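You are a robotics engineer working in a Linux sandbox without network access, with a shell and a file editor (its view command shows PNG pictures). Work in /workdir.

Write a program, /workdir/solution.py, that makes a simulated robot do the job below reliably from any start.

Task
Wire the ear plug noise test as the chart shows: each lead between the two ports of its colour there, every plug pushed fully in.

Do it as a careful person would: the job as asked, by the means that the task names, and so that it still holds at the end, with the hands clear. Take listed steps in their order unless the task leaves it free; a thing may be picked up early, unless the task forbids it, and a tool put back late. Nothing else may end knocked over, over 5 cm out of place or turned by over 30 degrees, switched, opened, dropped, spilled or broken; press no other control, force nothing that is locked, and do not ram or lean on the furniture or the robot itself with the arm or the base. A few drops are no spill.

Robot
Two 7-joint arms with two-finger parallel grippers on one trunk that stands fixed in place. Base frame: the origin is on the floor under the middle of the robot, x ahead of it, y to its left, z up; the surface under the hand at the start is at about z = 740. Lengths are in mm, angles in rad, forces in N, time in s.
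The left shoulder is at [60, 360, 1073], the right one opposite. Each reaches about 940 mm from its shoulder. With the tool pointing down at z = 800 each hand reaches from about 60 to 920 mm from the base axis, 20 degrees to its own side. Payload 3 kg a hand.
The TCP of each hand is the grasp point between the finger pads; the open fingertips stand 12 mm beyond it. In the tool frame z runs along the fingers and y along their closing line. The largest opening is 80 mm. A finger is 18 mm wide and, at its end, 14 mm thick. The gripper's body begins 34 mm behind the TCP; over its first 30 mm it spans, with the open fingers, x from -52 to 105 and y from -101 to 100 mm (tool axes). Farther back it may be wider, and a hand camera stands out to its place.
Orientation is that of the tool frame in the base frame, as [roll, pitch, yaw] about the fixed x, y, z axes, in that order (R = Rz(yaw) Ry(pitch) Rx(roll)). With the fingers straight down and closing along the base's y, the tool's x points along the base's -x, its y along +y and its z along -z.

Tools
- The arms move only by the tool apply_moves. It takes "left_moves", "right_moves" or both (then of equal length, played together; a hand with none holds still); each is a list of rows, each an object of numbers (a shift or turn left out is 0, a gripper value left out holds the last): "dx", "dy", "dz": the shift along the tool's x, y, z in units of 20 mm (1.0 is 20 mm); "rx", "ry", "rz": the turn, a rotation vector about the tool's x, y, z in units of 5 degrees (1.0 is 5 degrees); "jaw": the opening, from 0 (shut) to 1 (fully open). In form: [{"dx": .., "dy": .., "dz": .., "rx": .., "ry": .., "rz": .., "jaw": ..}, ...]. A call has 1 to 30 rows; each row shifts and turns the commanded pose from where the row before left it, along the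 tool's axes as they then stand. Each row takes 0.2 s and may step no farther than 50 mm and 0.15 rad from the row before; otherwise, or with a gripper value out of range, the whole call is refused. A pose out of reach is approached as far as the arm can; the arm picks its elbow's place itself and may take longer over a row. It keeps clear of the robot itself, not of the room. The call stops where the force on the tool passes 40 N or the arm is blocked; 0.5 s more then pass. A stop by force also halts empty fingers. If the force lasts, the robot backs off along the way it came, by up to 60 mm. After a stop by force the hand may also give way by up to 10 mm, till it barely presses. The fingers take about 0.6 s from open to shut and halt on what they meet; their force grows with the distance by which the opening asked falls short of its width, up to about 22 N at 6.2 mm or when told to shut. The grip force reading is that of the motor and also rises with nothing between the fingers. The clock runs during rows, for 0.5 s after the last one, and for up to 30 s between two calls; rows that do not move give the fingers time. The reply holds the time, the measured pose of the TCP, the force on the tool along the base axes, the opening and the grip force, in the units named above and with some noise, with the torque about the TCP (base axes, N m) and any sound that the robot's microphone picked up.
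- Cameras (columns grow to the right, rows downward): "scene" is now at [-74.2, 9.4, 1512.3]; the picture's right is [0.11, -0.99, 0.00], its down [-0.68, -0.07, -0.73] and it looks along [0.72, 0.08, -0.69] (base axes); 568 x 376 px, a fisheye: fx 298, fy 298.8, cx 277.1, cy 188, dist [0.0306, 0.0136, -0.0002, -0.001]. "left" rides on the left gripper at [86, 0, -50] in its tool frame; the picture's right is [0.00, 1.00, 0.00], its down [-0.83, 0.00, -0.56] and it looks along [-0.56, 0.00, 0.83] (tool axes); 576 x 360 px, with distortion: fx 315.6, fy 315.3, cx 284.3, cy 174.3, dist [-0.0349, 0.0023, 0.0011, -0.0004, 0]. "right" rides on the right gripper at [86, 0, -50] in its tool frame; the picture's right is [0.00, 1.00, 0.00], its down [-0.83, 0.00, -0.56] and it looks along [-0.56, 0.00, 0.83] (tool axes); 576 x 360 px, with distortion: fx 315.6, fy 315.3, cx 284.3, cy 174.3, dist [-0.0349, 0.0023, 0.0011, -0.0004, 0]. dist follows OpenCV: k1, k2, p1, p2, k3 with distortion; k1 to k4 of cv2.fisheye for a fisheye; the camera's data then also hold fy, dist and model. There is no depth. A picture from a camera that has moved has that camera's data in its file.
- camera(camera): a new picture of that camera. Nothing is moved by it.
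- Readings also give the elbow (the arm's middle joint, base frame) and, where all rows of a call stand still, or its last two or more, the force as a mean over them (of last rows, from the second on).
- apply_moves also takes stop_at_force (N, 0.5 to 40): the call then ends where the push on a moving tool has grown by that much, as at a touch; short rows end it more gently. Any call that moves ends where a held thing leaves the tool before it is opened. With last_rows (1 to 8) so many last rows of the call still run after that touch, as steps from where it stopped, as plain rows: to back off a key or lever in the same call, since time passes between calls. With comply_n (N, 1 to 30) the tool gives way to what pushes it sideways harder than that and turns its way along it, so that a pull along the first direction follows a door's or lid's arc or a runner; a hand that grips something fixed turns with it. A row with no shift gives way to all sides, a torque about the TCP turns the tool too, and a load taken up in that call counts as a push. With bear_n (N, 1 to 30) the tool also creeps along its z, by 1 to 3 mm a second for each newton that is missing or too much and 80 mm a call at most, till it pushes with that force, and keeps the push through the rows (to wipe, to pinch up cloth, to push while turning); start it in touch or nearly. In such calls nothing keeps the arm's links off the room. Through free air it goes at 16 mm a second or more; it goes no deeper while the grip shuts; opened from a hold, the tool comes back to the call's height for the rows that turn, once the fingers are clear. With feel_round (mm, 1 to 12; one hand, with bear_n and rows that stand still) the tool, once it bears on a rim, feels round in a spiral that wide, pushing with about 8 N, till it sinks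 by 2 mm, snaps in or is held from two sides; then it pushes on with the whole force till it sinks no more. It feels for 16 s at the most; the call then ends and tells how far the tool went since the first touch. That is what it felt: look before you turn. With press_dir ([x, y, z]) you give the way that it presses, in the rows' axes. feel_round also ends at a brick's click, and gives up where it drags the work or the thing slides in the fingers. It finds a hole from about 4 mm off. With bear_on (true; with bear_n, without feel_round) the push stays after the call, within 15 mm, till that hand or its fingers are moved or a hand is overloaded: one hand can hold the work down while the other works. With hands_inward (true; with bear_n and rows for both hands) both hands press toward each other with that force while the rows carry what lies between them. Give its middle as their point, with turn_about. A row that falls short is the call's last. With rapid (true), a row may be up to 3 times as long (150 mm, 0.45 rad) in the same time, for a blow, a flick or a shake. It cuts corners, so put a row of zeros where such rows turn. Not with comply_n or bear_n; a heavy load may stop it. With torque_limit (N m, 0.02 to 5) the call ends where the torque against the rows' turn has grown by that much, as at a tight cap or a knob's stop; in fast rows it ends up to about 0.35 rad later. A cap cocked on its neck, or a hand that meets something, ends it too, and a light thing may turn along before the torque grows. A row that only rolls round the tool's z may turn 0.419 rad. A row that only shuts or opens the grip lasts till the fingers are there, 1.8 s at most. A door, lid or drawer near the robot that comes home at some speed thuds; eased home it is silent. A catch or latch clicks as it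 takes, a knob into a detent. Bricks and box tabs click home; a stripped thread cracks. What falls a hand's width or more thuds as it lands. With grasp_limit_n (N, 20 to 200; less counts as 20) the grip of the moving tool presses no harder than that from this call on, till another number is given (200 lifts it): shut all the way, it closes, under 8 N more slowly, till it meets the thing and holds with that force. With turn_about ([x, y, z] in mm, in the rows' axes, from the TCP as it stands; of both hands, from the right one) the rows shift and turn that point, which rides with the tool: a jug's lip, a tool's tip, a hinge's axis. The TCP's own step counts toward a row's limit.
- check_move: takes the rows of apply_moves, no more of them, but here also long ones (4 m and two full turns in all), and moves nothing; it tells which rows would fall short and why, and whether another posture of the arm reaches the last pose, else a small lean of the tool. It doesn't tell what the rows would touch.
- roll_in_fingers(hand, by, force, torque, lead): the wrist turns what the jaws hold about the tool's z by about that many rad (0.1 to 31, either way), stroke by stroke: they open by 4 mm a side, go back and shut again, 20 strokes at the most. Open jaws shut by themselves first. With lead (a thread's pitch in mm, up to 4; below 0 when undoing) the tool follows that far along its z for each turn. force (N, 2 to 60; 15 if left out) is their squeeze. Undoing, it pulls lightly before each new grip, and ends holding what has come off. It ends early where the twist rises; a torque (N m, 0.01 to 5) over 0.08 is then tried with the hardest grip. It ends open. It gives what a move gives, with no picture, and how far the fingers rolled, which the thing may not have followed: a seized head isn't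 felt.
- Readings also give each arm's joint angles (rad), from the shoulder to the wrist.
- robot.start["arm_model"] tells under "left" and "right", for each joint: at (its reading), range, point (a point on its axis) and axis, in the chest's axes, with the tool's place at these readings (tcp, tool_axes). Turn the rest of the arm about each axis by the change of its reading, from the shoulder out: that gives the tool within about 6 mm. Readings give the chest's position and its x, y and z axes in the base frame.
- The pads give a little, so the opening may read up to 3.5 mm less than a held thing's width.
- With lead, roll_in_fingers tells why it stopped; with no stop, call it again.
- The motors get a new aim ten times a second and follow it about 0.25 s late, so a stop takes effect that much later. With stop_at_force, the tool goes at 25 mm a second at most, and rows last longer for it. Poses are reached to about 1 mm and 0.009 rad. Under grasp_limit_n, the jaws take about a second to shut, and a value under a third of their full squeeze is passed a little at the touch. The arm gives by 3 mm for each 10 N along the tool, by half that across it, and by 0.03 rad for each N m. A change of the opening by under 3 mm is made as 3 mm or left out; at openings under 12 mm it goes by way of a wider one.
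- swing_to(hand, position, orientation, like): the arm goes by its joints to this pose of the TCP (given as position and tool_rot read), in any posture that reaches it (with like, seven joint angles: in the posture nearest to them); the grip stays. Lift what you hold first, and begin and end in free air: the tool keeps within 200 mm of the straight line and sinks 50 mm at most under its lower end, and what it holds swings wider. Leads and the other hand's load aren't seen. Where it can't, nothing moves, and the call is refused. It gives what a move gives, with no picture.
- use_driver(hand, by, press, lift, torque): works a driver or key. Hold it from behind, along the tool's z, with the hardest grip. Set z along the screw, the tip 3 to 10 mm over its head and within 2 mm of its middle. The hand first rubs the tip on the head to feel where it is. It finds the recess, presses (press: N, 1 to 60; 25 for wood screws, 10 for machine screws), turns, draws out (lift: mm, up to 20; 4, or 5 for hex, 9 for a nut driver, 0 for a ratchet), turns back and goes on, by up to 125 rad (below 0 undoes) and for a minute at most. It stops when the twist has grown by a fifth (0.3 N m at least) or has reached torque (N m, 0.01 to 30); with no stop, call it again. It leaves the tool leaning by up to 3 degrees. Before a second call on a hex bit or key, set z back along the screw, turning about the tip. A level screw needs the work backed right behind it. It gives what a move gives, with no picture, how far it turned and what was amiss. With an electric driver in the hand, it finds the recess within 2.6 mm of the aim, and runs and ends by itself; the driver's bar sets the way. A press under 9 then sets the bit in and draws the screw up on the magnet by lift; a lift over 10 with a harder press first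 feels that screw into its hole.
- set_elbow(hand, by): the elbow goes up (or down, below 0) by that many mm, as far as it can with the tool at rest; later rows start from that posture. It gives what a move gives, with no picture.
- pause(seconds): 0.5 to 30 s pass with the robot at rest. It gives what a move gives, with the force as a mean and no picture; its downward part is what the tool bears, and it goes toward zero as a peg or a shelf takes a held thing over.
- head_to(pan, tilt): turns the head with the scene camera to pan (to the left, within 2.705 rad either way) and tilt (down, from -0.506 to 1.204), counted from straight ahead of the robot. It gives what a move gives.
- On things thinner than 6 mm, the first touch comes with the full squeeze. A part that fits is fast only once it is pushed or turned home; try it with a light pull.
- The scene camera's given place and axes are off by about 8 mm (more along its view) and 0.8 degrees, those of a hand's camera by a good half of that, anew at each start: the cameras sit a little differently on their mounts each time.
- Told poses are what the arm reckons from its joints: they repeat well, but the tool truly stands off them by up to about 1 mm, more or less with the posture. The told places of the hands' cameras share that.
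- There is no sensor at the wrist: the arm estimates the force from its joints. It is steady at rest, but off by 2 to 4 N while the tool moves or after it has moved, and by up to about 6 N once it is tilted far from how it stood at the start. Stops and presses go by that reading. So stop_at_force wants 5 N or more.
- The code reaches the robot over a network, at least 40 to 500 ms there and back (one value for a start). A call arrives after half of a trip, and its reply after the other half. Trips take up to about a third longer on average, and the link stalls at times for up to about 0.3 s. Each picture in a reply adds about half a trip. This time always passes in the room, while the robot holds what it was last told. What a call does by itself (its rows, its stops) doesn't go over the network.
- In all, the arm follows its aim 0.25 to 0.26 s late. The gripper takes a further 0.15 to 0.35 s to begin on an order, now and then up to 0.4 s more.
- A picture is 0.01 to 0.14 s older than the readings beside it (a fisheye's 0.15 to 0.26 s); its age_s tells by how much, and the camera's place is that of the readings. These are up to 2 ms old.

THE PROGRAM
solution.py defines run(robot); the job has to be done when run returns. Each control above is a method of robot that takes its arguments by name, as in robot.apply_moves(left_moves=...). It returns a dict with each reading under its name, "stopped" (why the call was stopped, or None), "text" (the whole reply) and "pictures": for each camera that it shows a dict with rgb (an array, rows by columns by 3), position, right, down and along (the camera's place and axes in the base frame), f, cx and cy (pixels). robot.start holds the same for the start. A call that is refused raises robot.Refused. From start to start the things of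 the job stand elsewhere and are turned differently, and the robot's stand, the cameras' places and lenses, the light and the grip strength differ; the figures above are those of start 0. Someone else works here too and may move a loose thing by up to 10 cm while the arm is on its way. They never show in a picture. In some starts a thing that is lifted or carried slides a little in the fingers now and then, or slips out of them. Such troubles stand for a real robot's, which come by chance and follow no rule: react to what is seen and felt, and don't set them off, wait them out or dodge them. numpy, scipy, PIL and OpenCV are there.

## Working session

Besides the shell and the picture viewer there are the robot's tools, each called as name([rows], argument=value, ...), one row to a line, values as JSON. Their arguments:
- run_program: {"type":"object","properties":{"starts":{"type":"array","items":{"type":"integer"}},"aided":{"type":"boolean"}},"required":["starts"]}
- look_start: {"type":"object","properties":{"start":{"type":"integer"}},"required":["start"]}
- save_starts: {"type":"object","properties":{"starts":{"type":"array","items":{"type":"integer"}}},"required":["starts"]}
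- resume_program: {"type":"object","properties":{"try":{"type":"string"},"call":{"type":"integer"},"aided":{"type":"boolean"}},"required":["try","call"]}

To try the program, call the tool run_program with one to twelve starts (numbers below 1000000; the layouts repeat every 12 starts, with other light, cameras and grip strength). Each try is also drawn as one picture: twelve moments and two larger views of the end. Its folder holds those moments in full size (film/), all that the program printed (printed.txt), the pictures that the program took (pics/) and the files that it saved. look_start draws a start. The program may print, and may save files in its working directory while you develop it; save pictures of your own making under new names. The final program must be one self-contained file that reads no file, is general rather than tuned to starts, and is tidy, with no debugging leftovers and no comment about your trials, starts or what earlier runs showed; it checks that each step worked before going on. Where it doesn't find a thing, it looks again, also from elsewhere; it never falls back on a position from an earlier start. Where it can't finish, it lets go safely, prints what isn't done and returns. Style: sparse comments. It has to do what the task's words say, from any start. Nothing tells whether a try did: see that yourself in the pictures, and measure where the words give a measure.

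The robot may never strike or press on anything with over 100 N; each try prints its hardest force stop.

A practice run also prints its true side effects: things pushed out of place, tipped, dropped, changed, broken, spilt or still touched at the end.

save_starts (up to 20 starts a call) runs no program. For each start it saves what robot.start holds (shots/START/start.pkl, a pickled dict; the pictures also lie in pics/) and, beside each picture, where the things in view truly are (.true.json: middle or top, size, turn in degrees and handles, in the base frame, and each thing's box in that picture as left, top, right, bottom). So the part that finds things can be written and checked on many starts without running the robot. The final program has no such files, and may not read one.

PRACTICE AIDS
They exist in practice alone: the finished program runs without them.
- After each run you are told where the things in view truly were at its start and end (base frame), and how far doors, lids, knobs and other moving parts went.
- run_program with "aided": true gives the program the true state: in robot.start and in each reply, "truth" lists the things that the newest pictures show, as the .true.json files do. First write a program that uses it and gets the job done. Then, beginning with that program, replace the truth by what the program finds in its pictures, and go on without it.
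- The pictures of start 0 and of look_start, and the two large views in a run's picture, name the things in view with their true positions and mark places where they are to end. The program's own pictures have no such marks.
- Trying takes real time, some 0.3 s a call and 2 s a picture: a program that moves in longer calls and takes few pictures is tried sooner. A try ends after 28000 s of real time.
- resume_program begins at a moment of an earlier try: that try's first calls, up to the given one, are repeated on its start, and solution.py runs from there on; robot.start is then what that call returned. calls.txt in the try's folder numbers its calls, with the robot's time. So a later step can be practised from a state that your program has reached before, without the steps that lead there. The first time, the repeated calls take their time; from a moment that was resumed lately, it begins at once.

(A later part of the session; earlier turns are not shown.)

```bash
cd /workdir; cat src/g_hand.py
```

```text
Pose = namedtuple("Pose", "place deg tilt")

SHOULDER = np.array([60.0, 360.0, 1073.0])
WRIST_RANGE = (-195.0, 88.0)


def wrist_turn(deg):
    """The same bearing, counted so that the wrist never turns through its stop."""
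    return wrap(deg - np.mean(WRIST_RANGE)) + np.mean(WRIST_RANGE)


def within_reach(places, degs, tilts):
    wrists = places - 215 * tool(degs, tilts)[..., 2]
    degs = wrist_turn(degs)
    return (degs > WRIST_RANGE[0]) & (degs < WRIST_RANGE[1]) & (np.linalg.norm(wrists - SHOULDER, axis=-1) < 790)


def shifted(pose, by):
    return pose._replace(place=pose.place + by)


def fingertip_drop(tilt):
    return 12 * np.cos(np.radians(tilt)) + 9 * np.abs(np.sin(np.radians(tilt)))


def hand_outline(opening):
    """Points on the gripper, its side box, its camera and the wrist, in tool axes."""
    def spread(sections, ys):
        return [(x, y, z) for x, z in sections for y in ys]

    half = opening / 2
    ring = np.radians(np.arange(0, 360, 20))
    return np.array(spread([(-20, -34), (-10, -34), (0, -34), (10, -34), (20, -34), (-30, -70), (30, -70), (-30, -100)],
                           np.linspace(-101, 101, 25))
                    + spread([(-52, -41), (-36, -41), (-52, -63), (-52, -85)], np.linspace(-20, 20, 5))
                    + spread([(93, -48), (105, -67), (72, -62), (87, -82), (55, -90)], (-15, 0, 15))
                    + spread([(-9, 12), (9, 12), (-10, -3), (10, -3)], (-half - 15, -half, half, half + 15))
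                    + spread([(-11, -18), (11, -18)], (-half - 26, -half - 13, -half, half, half + 13, half + 26))
                    + [(45 * np.cos(a), 45 * np.sin(a), z) for a in ring for z in (-112, -140, -170)])


def clearance(bench, places, degs, tilts, opening):
    """The gap between the hand at each of these poses and the devices with their plugs."""
    points = np.asarray(places)[..., None, :] + hand_outline(opening) @ np.swapaxes(tool(degs, tilts), -1, -2)
    return bench.distance(points).min(-1)


class Hand:
    def __init__(self, robot, side):
        self.robot, self.side, self.reply = robot, side, robot.start
        self.aim = self.place, self.axes
        self.pose = Pose(self.place, bearing(np.cross(self.axes[:, 1], UP)), 0.0)
        self.snaps = 0

    def read(self, name):
        return np.array(self.reply[f"{self.side}_{name}"], float)

    @property
    def place(self):
        return self.read("position")

    @property
    def axes(self):
        return Rotation.from_euler("xyz", self.read("tool_rot")).as_matrix()

    @property
    def opening(self):
        return float(self.read("opening"))

    def rows(self, poses, step, turn=0.14):
        (place, axes), last, rows = self.aim, self.pose._replace(place=self.aim[0]), []
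        for pose in poses:
            sweep = wrist_turn(pose.deg) - wrist_turn(last.deg)
            parts = int(np.ceil(max(np.linalg.norm(pose.place - last.place) / step,
                                    np.radians(np.hypot(sweep, pose.tilt - last.tilt)) / turn, 1)))
            for f in np.arange(1, parts + 1) / parts:
                shift = last.place + f * (pose.place - last.place) - place
                goal = tool(last.deg + f * sweep, last.tilt + f * (pose.tilt - last.tilt))
                spin = Rotation.from_matrix(axes.T @ goal).as_rotvec()
                pieces = int(np.linalg.norm(spin) / (turn + 0.005)) + 1
                for _ in range(pieces):
                    numbers = np.concatenate([axes.T @ shift / 20, np.degrees(spin) / 5]) / pieces
                    rows.append(dict(zip(("dx", "dy", "dz", "rx", "ry", "rz"), numbers.tolist())))
                    place, axes = place + shift / pieces, axes @ Rotation.from_rotvec(spin / pieces).as_matrix()
            last = pose
        return rows

    def play(self, rows, **options):
        for i in range(0, len(rows), 30):
            self.reply = self.robot.apply_moves(**{f"{self.side}_moves": rows[i:i + 30]}, **options)
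            log('   play', len(rows), options, self.place, 'F', self.read('contact_force'), 'op', self.opening, 'q', self.read('joint angles'), self.reply.get('heard', ''), str(self.reply['stopped'] or '').replace('the force on the tool changed by as much as was asked','TOUCH')[:260], quiet=True)  #DBG
            self.snaps += "snap" in str(self.reply.get("heard"))
            if self.reply["stopped"]:
                return False
        return True

    def can_reach(self, pose):
        rows = self.rows([pose], 150, 0.4)
        return "fall short" not in self.robot.check_move(**{f"{self.side}_moves": rows})["text"]

    def go(self, *poses, opening=None, step=45):
        """Moves through free air; raises Setback if the hand doesn't get there."""
        for _ in range(3):
            rows = self.rows(poses, step)
            if opening is not None:
                rows[0]["jaw"] = opening / 80
            arrived = self.play(rows)
            self.pose, poses = poses[-1], poses[-1:]
            self.aim = self.pose.place, tool(self.pose.deg, self.pose.tilt)
            turned_off = Rotation.from_matrix(self.axes.T @ self.aim[1]).magnitude()
            if arrived and np.linalg.norm(self.place - self.pose.place) < 2.2 and turned_off < 0.02:
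                return
            self.aim = self.place, self.axes
            if not arrived:
                break
        self.stay()
        raise Setback("the hand did not get to where it was sent")

    def stay(self):
        """Takes the measured pose as the one to go on from."""
        deg = bearing(np.cross(self.axes[:, 1], UP))
        self.aim = self.place, self.axes
        self.pose = Pose(self.place, deg, np.degrees(np.arctan2(self.axes[:, 2] @ heading(deg), -self.axes[2, 2])))

    def tow(self, poses):
        """Moves slowly with a lead in hand; if that pulls twice at the same spot, backs off and raises Setback."""
        way, done, last_stop = [self.pose, *poses], 0, np.full(3, np.inf)
        while not self.play(self.rows(way[done + 1:] or way[-1:], 26), stop_at_force=9):
            self.stay()
            done += int(np.argmin([np.linalg.norm(pose.place - self.place) for pose in way[done:]]))
            if self.opening < 0.5:
                raise Setback("the lead slipped out of the fingers")
            if np.linalg.norm(self.place - last_stop) < 20:
                self.go(way[max(done - 2, 0)], step=12)
                raise Setback("the lead is caught on something")
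            last_stop = self.place
        self.pose, self.aim = way[-1], (way[-1].place, tool(way[-1].deg, way[-1].tilt))
        if np.linalg.norm(self.place - self.pose.place) > 2.2:
            self.stay()
            self.go(way[-1], step=20)

    def swing(self, pose, rolled=False):
        """Goes to a pose by the joints and tells whether the arm could.

        It ends with the elbow up, or else `rolled` over, in which posture the fingers can point farther ahead."""
        azimuth, axes = np.radians(bearing(pose.place - SHOULDER)), tool(pose.deg, pose.tilt)
        like = [-azimuth, 0.1, 0.0, 2.0, 0.0, 1.3, np.radians(wrist_turn(pose.deg)) - azimuth]
        if rolled:
            like = [-azimuth - 1.2, 1.2, 1.1, 2.2, -2.4, 0.8, 1.3]
        try:
            self.reply = self.robot.swing_to(hand=self.side, position=pose.place.tolist(), like=like,
                                             orientation=Rotation.from_matrix(axes).as_euler("xyz").tolist())
        except self.robot.Refused as e:
            log('   swing refused', e)  #DBG
            return False
        log('   swing', self.place - pose.place, np.degrees(Rotation.from_matrix(self.axes.T @ axes).as_rotvec()), 'q', self.read('joint angles'), self.reply['stopped'] or '')  #DBG
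        if self.reply["stopped"]:
            self.stay()
            return False
        self.aim, self.pose = (pose.place, axes), pose
        return True

    def settle(self, pose):
        """Goes to a pose and takes out what the arm's own tracking leaves over."""
        self.go(pose, step=20)
        for _ in range(3):
            if np.linalg.norm(self.place - pose.place) > 0.5:
                self.aim = self.place, self.aim[1]
                self.go(pose)

    def feel(self, by, force, step=2.0, ease=0.0):
        """Moves straight, creeping over the last `ease` mm, until the push has grown by `force`; tells whether it did."""
        start, shares = self.aim[0], 1 - np.linspace(ease, 0, int(ease / 0.7) + 1) / np.linalg.norm(by)
        free = self.play(self.rows([self.pose._replace(place=start + f * by) for f in shares], step), stop_at_force=force)
        done = 1.0 if free else (self.place - start) @ by / (by @ by)
        self.aim = start + done * by, self.aim[1]
        self.pose = self.pose._replace(place=self.aim[0])
        return not free

    def grip(self, opening):
        if not self.play([{"jaw": opening / 80}]):
            self.stay()
            self.play([{"jaw": opening / 80}])
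        return self.opening
```

```bash
cd /workdir; sed -n 1,420p src/i_job.py
```

```text
ROUNDS = 40
MOST_SLIDE = 42.0


class Job:
    def __init__(self, robot):
        self.robot, self.hand = robot, Hand(robot, "left")
        self.mount = np.zeros(6)
        self.bench = self.table = None
        self.failures, self.presses, self.hauls, self.tried = Counter(), Counter(), Counter(), defaultdict(list)
        self.order, self.lost = [], None

    def picture(self, camera="left"):
        pic = self.robot.camera(camera=camera)["pictures"][camera]
        self.shots = getattr(self, 'shots', 0) + 1; log('  picture', self.shots, camera, quiet=True)  #DBG
        pic['n'] = self.shots  #DBG
        return View(pic, self.mount if camera == "left" else np.zeros(6))

    def clear_way(self, *poses):
        shares = np.linspace(0, 1, 12)
        for a, b in zip(poses, poses[1:]):
            degs = wrist_turn(a.deg) + shares * (wrist_turn(b.deg) - wrist_turn(a.deg))
            places = a.place + np.outer(shares, b.place - a.place)
            if clearance(self.bench, places, degs, a.tilt + shares * (b.tilt - a.tilt), 80).min() < 25:
                return False
        return True

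    def pass_to(self, goal, opening=None):
        """Takes the empty hand to a pose, over the devices if the straight way isn't clear."""
        here, way = self.hand.pose, []
        if here.place[2] < TABLE + 100:
            here = shifted(here, UP * (TABLE + 100 - here.place[2]))
            self.hand.go(here)
        if not self.clear_way(here, goal):
            way = [p._replace(place=at_height(p.place, max(p.place[2], TABLE + 200))) for p in (here, goal)]
        self.hand.go(*way, goal, opening=opening)

    def free_air(self, pose):
        place = self.bench.point(self.bench.left(pose.place), max(self.bench.out(pose.place), 165), TABLE + 230)
        return Pose(place, pose.deg, min(pose.tilt, 20.0))

    def swing_over(self, goal, rolled=False):
        """Takes the empty hand up into free air and from there to a pose in a fresh posture."""
        hand = self.hand
        if hand.place[2] < TABLE + 200:
            up = hand.pose._replace(place=at_height(hand.place, max(hand.place[2], TABLE + 115)))
            with suppress(Setback):
                hand.go(up, self.free_air(up))
        if not (hand.place[2] > TABLE + 135 and hand.swing(goal, rolled)):
            self.pass_to(goal)

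    def travel(self, goal, opening=None):
        try:
            self.pass_to(goal, opening)
        except Setback:
            log('  STALL in travel')  #DBG
            self.swing_over(self.free_air(goal))
            self.pass_to(goal, opening)

    def look(self, pose, opening=None):
        self.travel(pose, opening)
        return self.picture()

    def find_leads(self):
        Hand(self.robot, "right").go(Pose(np.array([220.0, -380.0, TABLE + 440]), 0.0, 0.0))
        self.hand.go(Pose(np.array([400.0, 380.0, TABLE + 410]), 0.0, 0.0))
        for pan, tilt in ((0.2, 0.8), (0.0, 0.9), (0.5, 0.8), (-0.4, 0.8)):
            self.robot.head_to(pan=pan, tilt=tilt)
            self.robot.pause(seconds=0.5)
            layout = rough_layout(self.picture("scene"))
            if layout:
                self.bench = Bench(layout[0] + 100 * heading(layout[1]), layout[1])
                return
        raise Setback("the leads were not found")

    def overview(self, out=170, shift=0):
        """Three pictures from above the leads."""
        bench, views, lefts = self.bench, [], np.array([-220, 0, 220]) + shift
        for left in lefts[::-1] if bench.left(self.hand.place) > 0 else lefts:
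            self.swing_over(Pose(bench.point(left, out, TABLE + 280), bench.deg, -12.0))
            views.append(self.picture())
        return views

    def rings(self, view, least):
        found = find_rings(view, self.bench.middle, self.bench.deg, 440, 130, TABLE + SOCKET_HEIGHT)
        return [(view, pixel) for pixel, likeness, score in found if likeness > 0.8 and score > least]

    def find_row(self):
        """Lays the row's line through the sockets, seen from above or else from nearer by; gives the pictures from above."""
        bench, views = self.bench, self.overview()
        sightings = [s for view in views for s in self.rings(view, 0.45)]
        for (back, z), left in product(((165, 165), (115, 185), (215, 150)), (-130, 20, 170)):
            if len(sightings) < 4:
                with suppress(Setback):
                    sightings += self.rings(self.look_into(left, bench.deg, back, z), 0.45)
        if len(sightings) < 4:
            raise Setback("the devices were not found")
        log('row', len(sightings), bench.out(sighted(sightings)))  #DBG
        bench.middle = bench.point(0, np.median(bench.out(sighted(sightings))), TABLE)
        return views

    def look_into(self, left, deg, back, z):
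        return self.look(Pose(self.bench.point(left, 0, TABLE + z) - back * heading(deg), deg, 25.0), 80)

    def find_sockets(self, views):
        """Places the devices; the same sightings tell how the camera sits on the hand."""
        bench, count = self.bench, len(self.bench.sockets)
        close, sightings = [], [s for view in views for s in self.rings(view, 0.72)]
        for swing, back, z in ((20, 125, 125), (-12, 150, 150), (5, 110, 110)):
            for i, left in enumerate(np.linspace(285, -285, 6) * np.sign(bench.left(self.hand.place))):
                with suppress(Setback):
                    close.append(self.look_into(left, bench.deg + swing * (-1) ** i, back, z))
                    sightings = self.rings(close[-1], 0.72) + sightings
            level(sightings, self.mount)
            for _ in range(3):
                groups = sorted(gather(sightings), key=lambda g: -len(g[0]))[:count]
                groups.sort(key=lambda g: -bench.left(g[1]))
                places = adjust(groups, self.mount) if len(groups) > 5 else []
            log('sockets', [len(g[0]) for g in groups], 'mount', self.mount.round(5).tolist())  #DBG
            if len(places) == count and self.place_devices(dict(zip(bench.sockets, places)), close):
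                return bench.align()
        raise Setback("not all sockets were found")

    def find_again(self, device):
        """Looks round the place of a device that was moved for its free sockets."""
        bench, views = self.bench, []
        free = [s for s in device.sockets if not s.filled]
        known = [s.place for s in bench.sockets if s.device is not device]
        for side, swing in ((0, 0), (-70, 20), (70, -20), (-130, 0), (130, 0), (0, 30), (0, -30)):
            views.append(self.look_into(bench.left(device.face) + side, bench.deg + swing, 165, 165))
            groups = [g for g in gather([s for view in views for s in self.rings(view, 0.65)])
                      if np.linalg.norm(np.subtract(known, g[1]), axis=1).min() > 15
                      and np.linalg.norm(g[1] - device.face) < device.width / 2 + 110]
            if len(views) > 2 and len(groups) == len(free):
                places = adjust(sorted(groups, key=lambda g: -bench.left(g[1])))
                if self.place_devices(dict(zip(free, places)), views):
                    return
        # Cables may hide some of the sockets; those that show are taken for the nearest known ones.
        near = {s: g for s, g in product(free, groups) if np.linalg.norm(g[1] - s.place) < 25}
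        if near and self.place_devices(dict(zip(near, adjust(list(near.values())))), views):
            return
        raise Setback(f"the {device.name} was not found again")

    def place_devices(self, places, views):
        poses = {}
        for device in {s.device for s in places}:
            sockets = [s for s in device.sockets if s in places]
            found, offsets = np.array([places[s] for s in sockets]), np.array([s.offset for s in sockets], float)
            if len(sockets) > 1:
                deg = bearing(found[0] - found[-1]) - 90
            else:
                middle = found[0] - offsets[0] * heading(self.bench.deg + 90)
                deg = face_bearing(views, middle, device.width, self.bench.deg)
            faces = found - np.outer(offsets, heading(deg + 90))
            if np.abs(faces - faces.mean(0)).max() > 2.5 or abs(faces[0, 2] - TABLE - SOCKET_HEIGHT) > 3:
                return False
            poses[device] = faces.mean(0), deg
        for device, pose in poses.items():
            device.face, device.deg = pose
            log(' ', device.name, device.face, '%.1f' % device.deg)  #DBG
        return True

    def find_colours(self):
        for left, z, tilt in ((-20, 270, 52.0), (60, 290, 48.0), (-90, 290, 48.0), (0, 330, 42.0)):
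            colours = read_chart(self.look(Pose(self.bench.point(left, 130, TABLE + z), self.bench.deg, tilt), 80), self.bench)
            if colours:
                for socket, colour in zip(self.bench.sockets, colours):
                    socket.colour = colour
                return
        raise Setback("the chart could not be read")

    def back_up(self, device):
        """Slides a device against the rail behind the row, so that it can't give way to a plug.

        The fingertips push by turns at its outermost free sockets until it stands firm twice in a row."""
        hand, bench, inward = self.hand, self.bench, heading(self.bench.deg)
        free = [s for s in device.sockets if not s.filled]
        ends = sorted({free[0], free[-1]}, key=lambda s: -bench.out(s.place))
        touches = [Pose(at_height(s.place - 15 * inward, TABLE + 49), bench.deg, 45.0) for s in ends]
        depths, firm, away = np.zeros(len(ends)), 0, 70 * UP - 45 * inward
        self.swing_over(shifted(touches[0], 170 * UP - 110 * inward), rolled=bench.left(device.face) < 0)
        self.travel(shifted(touches[0], away), 22)
        for stroke in range(12):
            i, back = stroke % len(ends), depths.min() - 11
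            start = shifted(touches[i], back * inward)
            hand.go(shifted(start, 12 * UP), start, step=30)
            hand.feel((min(depths[i] + 20, MOST_SLIDE) - back) * inward, 21 + 5 * firm, step=1.5)
            depth = (hand.place - touches[i].place) @ inward
            log('  push back', ends[i].name, 'by %.1f' % depth, bool(hand.reply['stopped']))  #DBG
            firm, depths[i] = (firm + 1) * (depth < depths[i] + 2), depth
            hand.go(shifted(start, 12 * UP), step=20)
            if firm == 2:
                break
        hand.go(shifted(hand.pose, away))

    def prepare(self):
        self.find_leads()
        self.find_sockets(self.find_row())
        self.find_colours()
        for device in sorted(self.bench.devices, key=lambda d: -d.height):
            with suppress(Setback):
                self.back_up(device)
        self.find_sockets(self.overview())

    def survey(self, **where):
        bench, views = self.bench, self.overview(**where)
        self.inspect(views)
        self.table = TableMap(bench, views)
        if bench.limits is None and self.table.plugs:
            bench.limits = self.table.limits()
            log('limits', bench.limits)  #DBG

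    def sight(self, view, socket):
        """How far from its known place a picture shows an empty socket, or None if it shows none there."""
        deg = socket.device.deg
        for pixel, likeness, _ in find_rings(view, socket.place, deg, 14, 22, socket.place[2]):
            off = view.on_plane(pixel, socket.place, heading(deg))[0] - socket.place
            log('  ring off left %.2f up %.2f like %.2f score %.2f' % (off @ heading(deg + 90), off[2], likeness, _))  #DBG
            if likeness > 0.75 and np.linalg.norm(off) < 4:
                return off
        return None

    def inspect(self, views):
        """Checks that the plugs that were put in are still there, and how deep."""
        for socket in [s for s in self.bench.sockets if s.filled]:
            fits = [fit_seated(v, socket) for v in views if v.shows(socket.out(BODY), 15)]
            (off, score), empty = max(fits, key=lambda f: f[1], default=(np.zeros(3), 0)), False
            log('  inspect', socket.name, off, '%.2f' % score)  #DBG
            for side in (40, -40):
                if score < 0.42 or off[0] > 0.5:
                    with suppress(Setback):
                        above = socket.out(75) - side * heading(socket.device.deg + 90) + 135 * UP
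                        view = self.look(Pose(above, socket.device.deg, 0.0))
                        off, score = fit_seated(view, socket)
                        empty = score < 0.42 and (empty or self.sight(view, socket) is not None)
                        log('  inspect closer', socket.name, off, '%.2f' % score, empty)  #DBG
            if empty or score < 0.3 and not socket.home:
                socket.filled = socket.home = False
            elif score > 0.3:
                socket.home, socket.plug_off = socket.home and off[0] < 1.2, off

    def socket_for(self, plug):
        """The socket on the plug's own side, unless the other one spares dragging the lead's far end."""
        free, mate = [s for s in self.bench.pair(plug.colour) if not s.filled], self.table.mate(plug)
        if not mate:
            return min(free, key=lambda s: np.linalg.norm(s.place - plug.middle))
        own = free[int(self.bench.left(plug.middle) < self.bench.left(mate.middle))]
        return min(free, key=lambda s: strain(s, mate) + np.linalg.norm(s.place - own.place) / 75)

    def plan(self, plug):
        """A grip on the plug, or else a pinch to move it to a better place, or None."""
        table, tried, earlier = self.table, self.tried[plug.colour], self.order[:self.order.index(plug.colour)]
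        goal = self.socket_for(plug).out(120)
        if earlier:
            return plan_fetch(table, table.with_arches(earlier), plug, goal, tried)
        grip = plan_grip(table, plug)
        if grip is not None and not self.hand.can_reach(grip.pose):
            grip = None
        if grip is not None and not times_tried(grip.pose.place, tried, 4):
            return grip
        return plan_fetch(table, table, plug, goal, tried) or grip

    def covers(self, colour):
        return sum(self.table.lies_on(top, colour) for top in {p.colour for p in self.table.plugs} - {colour})

    def turn(self, colour):
        """Leads are wired one at a time: those of the row's middle first, and of equals the innermost and uppermost.

        One that hangs over the edge can't wait; the row's first socket comes last, as its lead would cover the far plugs."""
        sockets, pair = self.bench.sockets, self.bench.pair(colour)
        free, at_end = [s for s in pair if not s.filled], sockets[0] in pair or sockets[-1] in pair
        depth = self.bench.out(self.table.lead(colour)).mean() + 50 * self.covers(colour)
        return self.table.hangs_at(colour) is None, free == sockets[:1], len(free), at_end, [colour] != self.order[:1], depth

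    def effort(self, plug, hold):
        """Ranks the holds on a lead's two plugs: the one that is harder to get at goes first, before it is pushed about."""
        bench, socket, mate = self.bench, self.socket_for(plug), self.table.mate(plug)
        cost = self.failures[socket] + 12 * (socket is bench.sockets[0]) + 15 * (not plug.score and bench.margin(plug.middle) < 0)
        if hold.lay:
            cost += hold.cost / 4 + bench.out(plug.middle) / 50 - 4
        if mate and (hold.regrip or not hold.lay):
            cost += strain(socket, mate) + 6 * (bench.out(mate.middle) < 70)
        return cost

    def choose(self):
        """The plug to go on with and what to do with it; first come those that the next lead would shut in."""
        table = self.table
        log('options', [(p.colour[0], round(float(self.bench.left(p.middle))), round(float(self.bench.out(p.middle))), round(p.deg), int(self.covers(p.colour)), int(table.enclosed(p))) for p in table.plugs])  #DBG
        self.order = sorted({p.colour for p in table.plugs}, key=self.turn)
        for colour in list(self.order):
            options = [(p, self.plan(p)) for p in table.plugs if p.colour == colour]
            options = [option for option in options if option[1] is not None]
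            if options:
                best, later = min(options, key=lambda option: self.effort(*option)), table.without(colour).with_arches([colour])
                fetching = best[1].lay and not best[1].regrip
                for plug in sorted(table.plugs, key=lambda p: self.covers(p.colour)) if table.hangs_at(colour) is None else []:
                    waits = plug.colour == colour or fetching and table.lies_on(colour, plug.colour)
                    if not waits and len(self.tried[plug.colour]) < 5 and shut_in(table, later, plug):
                        hold = self.plan(plug)
                        if hold is not None:
                            return plug, hold
                return best
            self.order.append(self.order.pop(0))
        return None

    def look_closer(self, plug, hold):
        """Looks down on the plug and on where the fingers are to go; gives the plug and the hold on it anew."""
        pose = hold.pose
        spot = (plug.middle + 2 * pose.place) / 3
        for height in range(110, 260, 15):
            above = Pose(at_height(spot + (80 - 0.55 * height) * heading(pose.deg), TABLE + height), pose.deg, 10.0)
            if clearance(self.bench, *above, 80) > 25:
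                break
        close = TableMap(self.bench, self.table.views, self.look(above, 80))
        dump(self, 'close', close)  #DBG
        near = [p for p in close.plugs if p.colour == plug.colour and p.score
                and np.linalg.norm(p.middle - plug.middle) < (12 if plug.score else 60)]
        if near:
            self.table, plug = close, near[0]
        # A plug that is half hidden or lies askew can still be moved by its cable.
        fresh = self.plan(plug if near else plug._replace(score=0))
        if fresh is None or not near and close.at(close.gaps[plug.colour], fresh.pose.place) > 3:
            self.tried[plug.colour].append(pose.place)
            raise Setback(f"the {plug.colour} lead can't be taken where it was meant to be")
        return plug, fresh

    def reach_down(self, pose, opening):
        """Brings the open fingers down to a pose, feeling for the table and for what lies on it."""
        hand = self.hand
        height = next((h for h in range(45, 200, 15) if clearance(self.bench, pose.place + h * UP, *pose[1:], 80) > 25), 200)
        self.travel(shifted(pose, max(height, 90) * UP), opening)
        hand.go(shifted(pose, height * UP))
        if not hand.feel((22 - height) * UP, 9, step=10):
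            hand.settle(shifted(pose, 20 * UP))
            hand.feel(-22.5 * UP, 6, step=3, ease=9.6)
        log('  down: off', hand.place - pose.place)  #DBG
        if hand.place[2] > pose.place[2] + 2.6:
            raise Setback("the fingers met something above the table")
        if pose.place[2] > TABLE + fingertip_drop(pose.tilt) + 1:
            hand.settle(pose._replace(place=at_height(pose.place, max(pose.place[2], hand.place[2] + 0.5))))

    def carry(self, way, colour, slack=CABLE_LENGTH - 65):
        """Follows poses with a lead in hand, cutting corners that its plugged end would not allow."""
        fixed, last, poses = anchor(self.bench, colour), self.hand.pose, []
        for pose in way:
            parts = int(np.linalg.norm(pose.place - last.place) / 25) + 1
            for f in np.arange(1, parts + 1) / parts:
                place = last.place + f * (pose.place - last.place)
                if fixed is not None:
                    tether = max(slack, np.linalg.norm(self.hand.place - fixed))
                    flat = at_height(place - fixed, 0)
                    allowed = np.sqrt(max(tether**2 - (place[2] - fixed[2]) ** 2, 1))
                    place = place - flat * max(0, 1 - allowed / (np.linalg.norm(flat) + 1e-6))
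                poses.append(Pose(place, wrist_turn(last.deg) + f * (wrist_turn(pose.deg) - wrist_turn(last.deg)),
                                  last.tilt + f * (pose.tilt - last.tilt)))
            last = pose
        self.hand.tow(poses + way[-1:])

    def lane(self, start, goal, colour):
        """Poses from `start` to `goal` that keep off the faces and go round the leads already in place."""
        bench = self.bench
        ends = bench.left(start.place), bench.left(goal.place)
        passed = sum(s.filled and s.colour != colour and min(ends) < bench.left(s.place) < max(ends) for s in bench.sockets)
        least = (180 if passed else 125) + max(bench.out(d.face) for d in bench.devices)
        way = [p._replace(place=bench.point(bench.left(p.place), max(least, bench.out(p.place)), p.place[2])) for p in (start, goal)]
        fixed = anchor(bench, colour)
        if fixed is not None and passed > 2 and abs(ends[0] - bench.left(fixed)) > 130:
            wide = bench.left(fixed) + np.clip(ends[0] - bench.left(fixed), -130, 130)
            way.insert(1, start._replace(place=bench.point(wide, 310, start.place[2])))
        return [start, *way, goal]

    def take(self, width, colour):
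        if not -3.6 < self.hand.grip(0) - width < 0.8:
            raise Setback(f"the {colour} lead is not in the fingers")

    def fetch(self, plug, pinch):
        """Lifts a plug and lays it where it can be gripped for its socket; the fingers end loose around it."""
        hand, bench, lay, overhang = self.hand, self.bench, pinch.lay, max(pinch.overhang, 0)
        d = lay.deg + 180 * (not pinch.forward); q = lay.place + (pinch.overhang + 25) * heading(d); log('  lay', plug.colour, 'at (%.0f, %.0f, %.0f)' % (bench.left(q), bench.out(q), wrap(d)), 'regrip' * bool(pinch.regrip))  #DBG
        log('  pinch', bench.left(pinch.pose.place).round(), bench.out(pinch.pose.place).round(), 'deg %.0f tilt %d open %.0f over %d fwd %s cost %.1f' % (pinch.pose[1:] + pinch[2:6]))  #DBG
        self.take(pinch.width, plug.colour)
        if pinch.regrip:
            lay = lay._replace(place=at_height(lay.place, pinch.pose.place[2] + 1.5))
        hanging = overhang + RELIEF + BODY + self.socket_for(plug).kind.pin
        height = min(35 + hanging * (0.45 + overhang / 250), 150)
        if anchor(bench, plug.colour) is not None:
            height = min(height, 0.6 * (CABLE_LENGTH - overhang - 65))
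        ahead = heading(lay.deg + 180 * (not pinch.forward)) * (0.45 * overhang + 10)
        way = self.lane(shifted(hand.pose, height * UP), shifted(lay, ahead + height * UP), plug.colour)
        try:
            self.carry(way + [shifted(lay, 0.25 * ahead + 22 * UP)], plug.colour, CABLE_LENGTH - overhang - 55)
        except Setback:
            self.lower()
            raise
        self.picture()  #DBG
        hand.feel(lay.place - hand.pose.place, 8, step=5)
        hand.grip(pinch.width + 10)

    def haul_in(self, colour, spot):
        """Takes a lead just below the table's edge, over which its free end hangs, and swings that end up onto the table."""
        hand, bench, fixed = self.hand, self.bench, anchor(self.bench, colour)
        deg = bench.deg + 90 * (bench.margin(spot + heading(bench.deg)) < bench.margin(spot) + 0.5)
        above = Pose(at_height(spot, TABLE + 30), deg, 10.0)
        self.travel(shifted(above, 70 * UP), 70)
        self.picture()  #DBG
        for beyond in range(16 + 5 * (self.hauls[colour] % 3), 56, 7):
            hand.go(shifted(above, -beyond * heading(deg)))
            if not hand.feel(-60 * UP, 7, step=5):
                break
        log('  haul', colour, bench.left(spot).round(), 'beyond', beyond, 'z', hand.place[2] - TABLE); self.picture()  #DBG
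        if hand.place[2] > TABLE - 10 or hand.grip(0) < 1:
            raise Setback(f"the {colour} lead was not caught at the table's edge")
        side, root = (1 if bench.left(fixed) < 50 else -1), bench.left(fixed)
        top = Pose(bench.point(root + 120 * side, 90, TABLE + 220), bench.deg - 70 * side, 0.0)
        down = Pose(bench.point(root + 90 * side, 195, TABLE + 60), top.deg, 0.0)
        self.carry([shifted(hand.pose, 250 * UP), top], colour, 0)  #DBG
        self.picture(); self.picture('scene'); self.carry([down], colour, 0); self.picture(); self.picture('scene')  #DBG
        return self.let_go()  #DBG
```

```bash
cd /workdir; sed -n 420,670p src/i_job.py
```

```text
        return self.let_go()  #DBG
        self.carry([shifted(hand.pose, 250 * UP), top, down], colour, 0)
        self.let_go()

    def regrip(self, pose):
        """Leans the loose fingers into the grip for a socket, with the plug lying between them."""
        hand = self.hand
        hand.go(shifted(pose, 3 * UP), step=4)
        hand.feel(-5.5 * UP, 6, step=1)
        log('  regrip: off', hand.place - pose.place); self.picture()  #DBG
        if hand.place[2] > pose.place[2] + 2.6:
            raise Setback("the fingers met something above the table")

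    def lower(self):
        """Brings what the fingers hold down to the table where they are."""
        hand = self.hand
        low = next((z for z in np.arange(TABLE + 21, hand.place[2], 5)
                    if clearance(self.bench, at_height(hand.place, z), *hand.pose[1:], 30) > 4), hand.place[2])
        if low < hand.place[2] - 3:
            hand.feel((low - hand.place[2]) * UP, 8, step=5)

    def put_down(self, plug, grip):
        """Lays a held plug on the table, on a free spot if there is one."""
        lay, cost = plan_lay(self.table, plug, grip, self.hand.place, [])
        pose = lay if cost < 6 else grip.pose
        back = shifted(self.hand.pose, -30 * heading(self.hand.pose.deg) * (self.bench.out(self.hand.place) < 100))
        with suppress(Setback):
            self.carry([back] + self.lane(shifted(back, 30 * UP), shifted(pose, 70 * UP), plug.colour), plug.colour)
        self.lower()

    @staticmethod
    def seat_pose(socket, behind=GRIP_BACK, tilt=GRIP_TILT):
        """The hand's pose at which a plug that it holds so far behind the nose is home."""
        return Pose(socket.out(behind) + (fingertip_drop(tilt) - socket.kind.radius) * UP, socket.device.deg, tilt)

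    def aim_at(self, socket, seat):
        """Looks at the socket past the held plug; gives the seat pose that makes up for how the plug is held."""
        hand, radius = self.hand, socket.kind.radius
        inward, left, off = heading(seat.deg), heading(seat.deg + 90), None
        for side in (0, 16, -16):
            hand.go(shifted(seat, 30 * UP - 80 * inward + side * left), step=15)
            view, usual = self.picture(), hand.place - seat.place + socket.out(BODY)
            rear, score = fit_held(view, socket.colour, usual, seat.deg, radius)
            slip = np.array([inward, left, UP]) @ (rear - usual) - 0.4 * UP
            log('  held', slip, '%.2f' % score)  #DBG
            if score < 0.35 or abs(slip[0]) > 13 or not -3.5 < slip[2] < 6.5:
                raise Setback(f"the {socket.colour} plug has slipped in the fingers")
            off = self.sight(view, socket)
            if off is not None:
                break
        slip[0] -= np.clip(slip[0], -2.5, 2.5)
        place = seat.place - slip @ np.array([inward, left, UP]) + (0 if off is None else off)
        # A rear end that sits high was lifted by its cable while the nose lay on the table.
        return Pose(place, seat.deg, seat.tilt + np.degrees(max(slip[2], 0) / BODY))

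    def find_hole(self, socket, seat):
        """Feels for the hole with the pin, a little higher or lower each time, and ends in line with it."""
        hand, snaps, inward, left = self.hand, self.hand.snaps, heading(seat.deg), heading(seat.deg + 90)
        hand.tow([shifted(seat, -(socket.kind.pin + 14) * inward)])
        for side, lift in ((0, 0), (0, 2), (0, -2), (0, 4), (0, -4), (2, 0), (-2, 0), (0, -6), (0, 6)):
            aside = side * left + lift * UP
            mouth = shifted(seat, aside - socket.kind.pin * inward)
            hand.settle(shifted(mouth, -5 * inward))
            touched = hand.feel(min(13, socket.kind.pin + 6.5 - self.short(socket, seat)) * inward, 6, step=1)
            depth = (hand.place - mouth.place) @ inward
            log('  poke', side, lift, 'depth %.1f side %.1f up %.1f' % (depth, (hand.place - mouth.place) @ left, (hand.place - mouth.place)[2]))  #DBG
            if touched and depth < 6 and hand.snaps == snaps:
                hand.feel(7 * inward, 9, step=1)
                touched = (hand.place - mouth.place) @ inward < depth + 1.8
                log('  again depth %.1f' % ((hand.place - mouth.place) @ inward), touched, 'F', np.array([inward, left, UP]) @ hand.read('contact_force'))  #DBG
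            if not touched or depth >= 6 or hand.snaps > snaps:
                if aside.any() and hand.snaps == snaps:
                    hand.feel(2 * inward - aside, 12, step=1)
                return
            hand.go(shifted(mouth, -5 * inward))
        self.lost = socket.device
        raise Setback(f"the {socket.colour} plug missed the {socket.name} socket")

    @staticmethod
    def short(socket, seat):
        """How far short of a seat pose the hand has to stop, to keep off a tall face."""
        return (socket.device.height > 100) * max(stand_off(seat.tilt) - (socket.place - seat.place) @ heading(seat.deg), 0)

    def push_home(self, socket, seat, snaps):
        """Pushes a plug that has entered its socket until one more snap is heard or it stands firm, then lets go of it.

        If the grip doesn't allow that, the plug is left standing out, to be pressed in with another."""
        hand, inward, short = self.hand, heading(seat.deg), self.short(socket, seat)
        seat = hand.place + ((seat.place - hand.place) @ inward) * inward
        for extra in (4, 7, 11, 16, 24, 32, 40) if short < 2 else (-short,):
            stray = hand.place - seat - ((hand.place - seat) @ inward) * inward
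            if hand.snaps > snaps or hand.feel(((seat - hand.pose.place) @ inward + extra) * inward - stray, 32, step=2.5):
                break
            log('  push', np.array([inward, heading(socket.device.deg + 90), UP]) @ (hand.place - seat), hand.reply.get('heard'), 'F', np.array([inward, heading(socket.device.deg + 90), UP]) @ hand.read('contact_force'))  #DBG
        # A plug that is pressed a second time may have been home already, and then makes no sound.
        socket.home, socket.filled = hand.snaps > snaps or socket.filled, True
        slid = (hand.place - seat) @ inward - 4
        log('  pushed', socket.name, 'snap' * (hand.snaps > snaps), 'slid %.1f short %.1f' % (slid, short))  #DBG
        if slid > 2 and not all(s.filled for s in socket.device.sockets):
            self.lost = socket.device
        hand.stay()
        if short < 2:
            hand.feel(-1.0 * inward, 26)
        hand.grip(2 * socket.kind.radius + 11)
        hand.go(shifted(hand.pose, 28 * UP - 18 * inward), shifted(hand.pose, 70 * UP - 45 * inward), step=15)
        self.picture()  #DBG

    def plug_in(self, plug, socket, grip, back):
        """Takes the plug between the fingers to its socket, first drawing it `back`."""
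        hand, seat = self.hand, self.seat_pose(socket, grip.overhang + BODY + RELIEF, grip.pose.tilt)
        log('  grip', plug.colour, self.bench.left(grip.pose.place).round(), self.bench.out(grip.pose.place).round(), '%.0f' % grip.pose.deg, 'skew %.0f tilt %d behind %d' % (wrap(grip.pose.deg - plug.deg), grip.pose.tilt, grip.overhang + 40), '->', socket.name, 'back %.0f' % np.linalg.norm(back))  #DBG
        self.take(grip.width, plug.colour)
        snaps = hand.snaps
        try:
            free = shifted(hand.pose, 6 * UP + back)
            way = self.lane(shifted(free, 74 * UP), shifted(seat, 45 * UP - 80 * heading(seat.deg)), plug.colour)
            self.carry([free] + way, plug.colour)
            seat = self.aim_at(socket, seat)
            if self.short(socket, seat) > socket.kind.pin - 4:
                raise Setback(f"the {plug.colour} plug sits too far back in the fingers")
            self.find_hole(socket, seat)
        except Setback as e:  #DBG
            log('  trouble with plug in hand:', e); self.picture()  #DBG
            if hand.opening > 1:  #DBG
                self.put_down(plug, grip)  #DBG
            raise  #DBG
        except Setback:
            if hand.opening > 1:
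                self.put_down(plug, grip)
            raise
        self.push_home(socket, seat, snaps)

    def press_in(self, socket):
        """Takes a fresh grip on a plug that stands out, and pushes it home and its device against the rail."""
        (proud, side, turn), seat, width = socket.plug_off, self.seat_pose(socket), 2 * socket.kind.radius
        seat = Pose(seat.place + side * heading(seat.deg + 90), seat.deg + turn, seat.tilt)
        inward = heading(seat.deg)
        pose = shifted(seat, -(proud + 2.5) * inward)
        log('  press in', socket.name, socket.plug_off)  #DBG
        self.travel(shifted(pose, 70 * UP - 45 * inward), width + 11)
        self.hand.settle(shifted(pose, 28 * UP - 18 * inward))
        if self.hand.feel(18 * inward - 28 * UP, 8, step=3):
            raise Setback(f"the fingers met something at the {socket.name} socket")
        self.take(width, socket.colour)
        self.push_home(socket, seat, self.hand.snaps)

    def let_go(self):
        """Opens the fingers a little, lifts them off whatever they were at, and opens them wide to shed any cable."""
        hand = self.hand
        if hand.opening < 15:
            hand.grip(hand.opening + 10)
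        back = -heading(self.bench.deg) * np.clip(70 - self.bench.out(hand.place), 0, 40)
        hand.go(shifted(hand.pose, 0.15 * back + 25 * UP), shifted(hand.pose, back + 55 * UP), step=15)
        hand.grip(80)

    def move(self, plug, hold):
        socket = self.socket_for(plug)
        self.tried[plug.colour].append(hold.pose.place)
        self.reach_down(hold.pose, hold.opening)
        if not hold.lay:
            self.plug_in(plug, socket, hold, draw_back(self.table, plug))
            return
        self.failures[socket] += 1
        self.fetch(plug, hold)
        if hold.regrip:
            self.regrip(hold.regrip.pose)
            self.plug_in(plug, socket, hold.regrip, 0)
        else:
            self.let_go()

    def step(self):
        """Does the next thing that the pictures call for; tells whether there was any."""
        for socket in self.bench.sockets:
            if socket.filled and not socket.home and self.presses[socket] < 5:
                self.presses[socket] += 1
                self.press_in(socket)
                return True
        for colour in PIGMENTS:
            spot = self.table.hangs_at(colour)
            if spot is not None and anchor(self.bench, colour) is not None and self.hauls[colour] < 6:
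                self.hauls[colour] += 1
                self.haul_in(colour, spot)
                return True
        choice = self.choose()
        if choice is None:
            return False
        socket = self.socket_for(choice[0])
        try:
            self.move(*self.look_closer(*choice))
        except Setback:
            self.failures[socket] += 3
            raise
        return True

    def recover(self, device):
        """Finds a device that has moved, and sets it against the rail again if it came forward."""
        before = [self.bench.out(s.place) for s in device.sockets]
        self.find_again(device)
        if np.max([self.bench.out(s.place) for s in device.sockets] - np.array(before)) > 3:
            self.back_up(device)
            self.find_again(device)

    def work(self):
        self.prepare()
        elsewhere, idle = ({}, {"out": 215, "shift": 60}, {"out": 120, "shift": -60}), 0
        for _ in range(ROUNDS):
            try:
                if self.lost:
                    device, self.lost = self.lost, None
                    self.recover(device)
                self.survey(**elsewhere[idle])
                dump(self, 'survey')  #DBG
                if all(s.home for s in self.bench.sockets):
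                    return
                idle = 0 if self.step() else idle + 1
                if idle == len(elsewhere):
                    return
            except Setback as trouble:
                print("Setback:", trouble)
                log('SETBACK', trouble); self.picture()  #DBG
                with suppress(Setback):
                    self.let_go()
        self.swing_over(self.free_air(self.hand.pose))


def run(robot):
    job = Job(robot)
    try:
        job.work()
    except Setback as trouble:
        print("Gave up:", trouble)
    missing = [s.name for s in job.bench.sockets if not s.home] if job.bench else ["any socket"]
    print("Not done: no plug is seated in " + ", ".join(missing) if missing else "All eight plugs are seated.")
def dump(job, tag, M=None):  #DBG
    M = M or job.table; im = np.zeros(M.points.shape, np.float32)  #DBG
    for i, v in enumerate(M.sources): im[M.source == i] = v.sample(v.rgb, M.points[M.source == i])  #DBG
    im[M.gap_aloft == 0] = 200  #DBG
    im = np.ascontiguousarray(np.clip(im, 0, 255).astype(np.uint8)); I = lambda p: tuple(int(round(x)) for x in M.cell(p))  #DBG
    for p in M.plugs:  #DBG
        cv2.arrowedLine(im, I(p.middle), I(p.middle + 50 * heading(p.deg)), (255, 255, 255), 1)  #DBG
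        for q in p.cable[::3]: cv2.circle(im, I(q), 1, (255, 255, 255), -1)  #DBG
    job.dumps = getattr(job, 'dumps', 0) + 1; name = 'map%02d_%s' % (job.dumps, tag); cv2.putText(im, name, (90, 30), 0, 0.7, (255, 0, 255), 2)  #DBG
    cv2.imwrite(name + '.jpg', im[:340, 80:1000, ::-1]); log('MAP', name, 'clock', job.hand.reply['clock'])  #DBG
    import pickle; b = job.bench; pickle.dump(dict(middle=b.middle, deg=b.deg, devices=[(d.face, d.deg) for d in b.devices], sockets=[(s.colour, s.filled, s.home) for s in b.sockets], views=[v.pic['n'] for v in M.sources], limits=b.limits, tried=dict(job.tried), order=job.order, mount=job.mount), open(name + '.pkl', 'wb'))  #DBG
```

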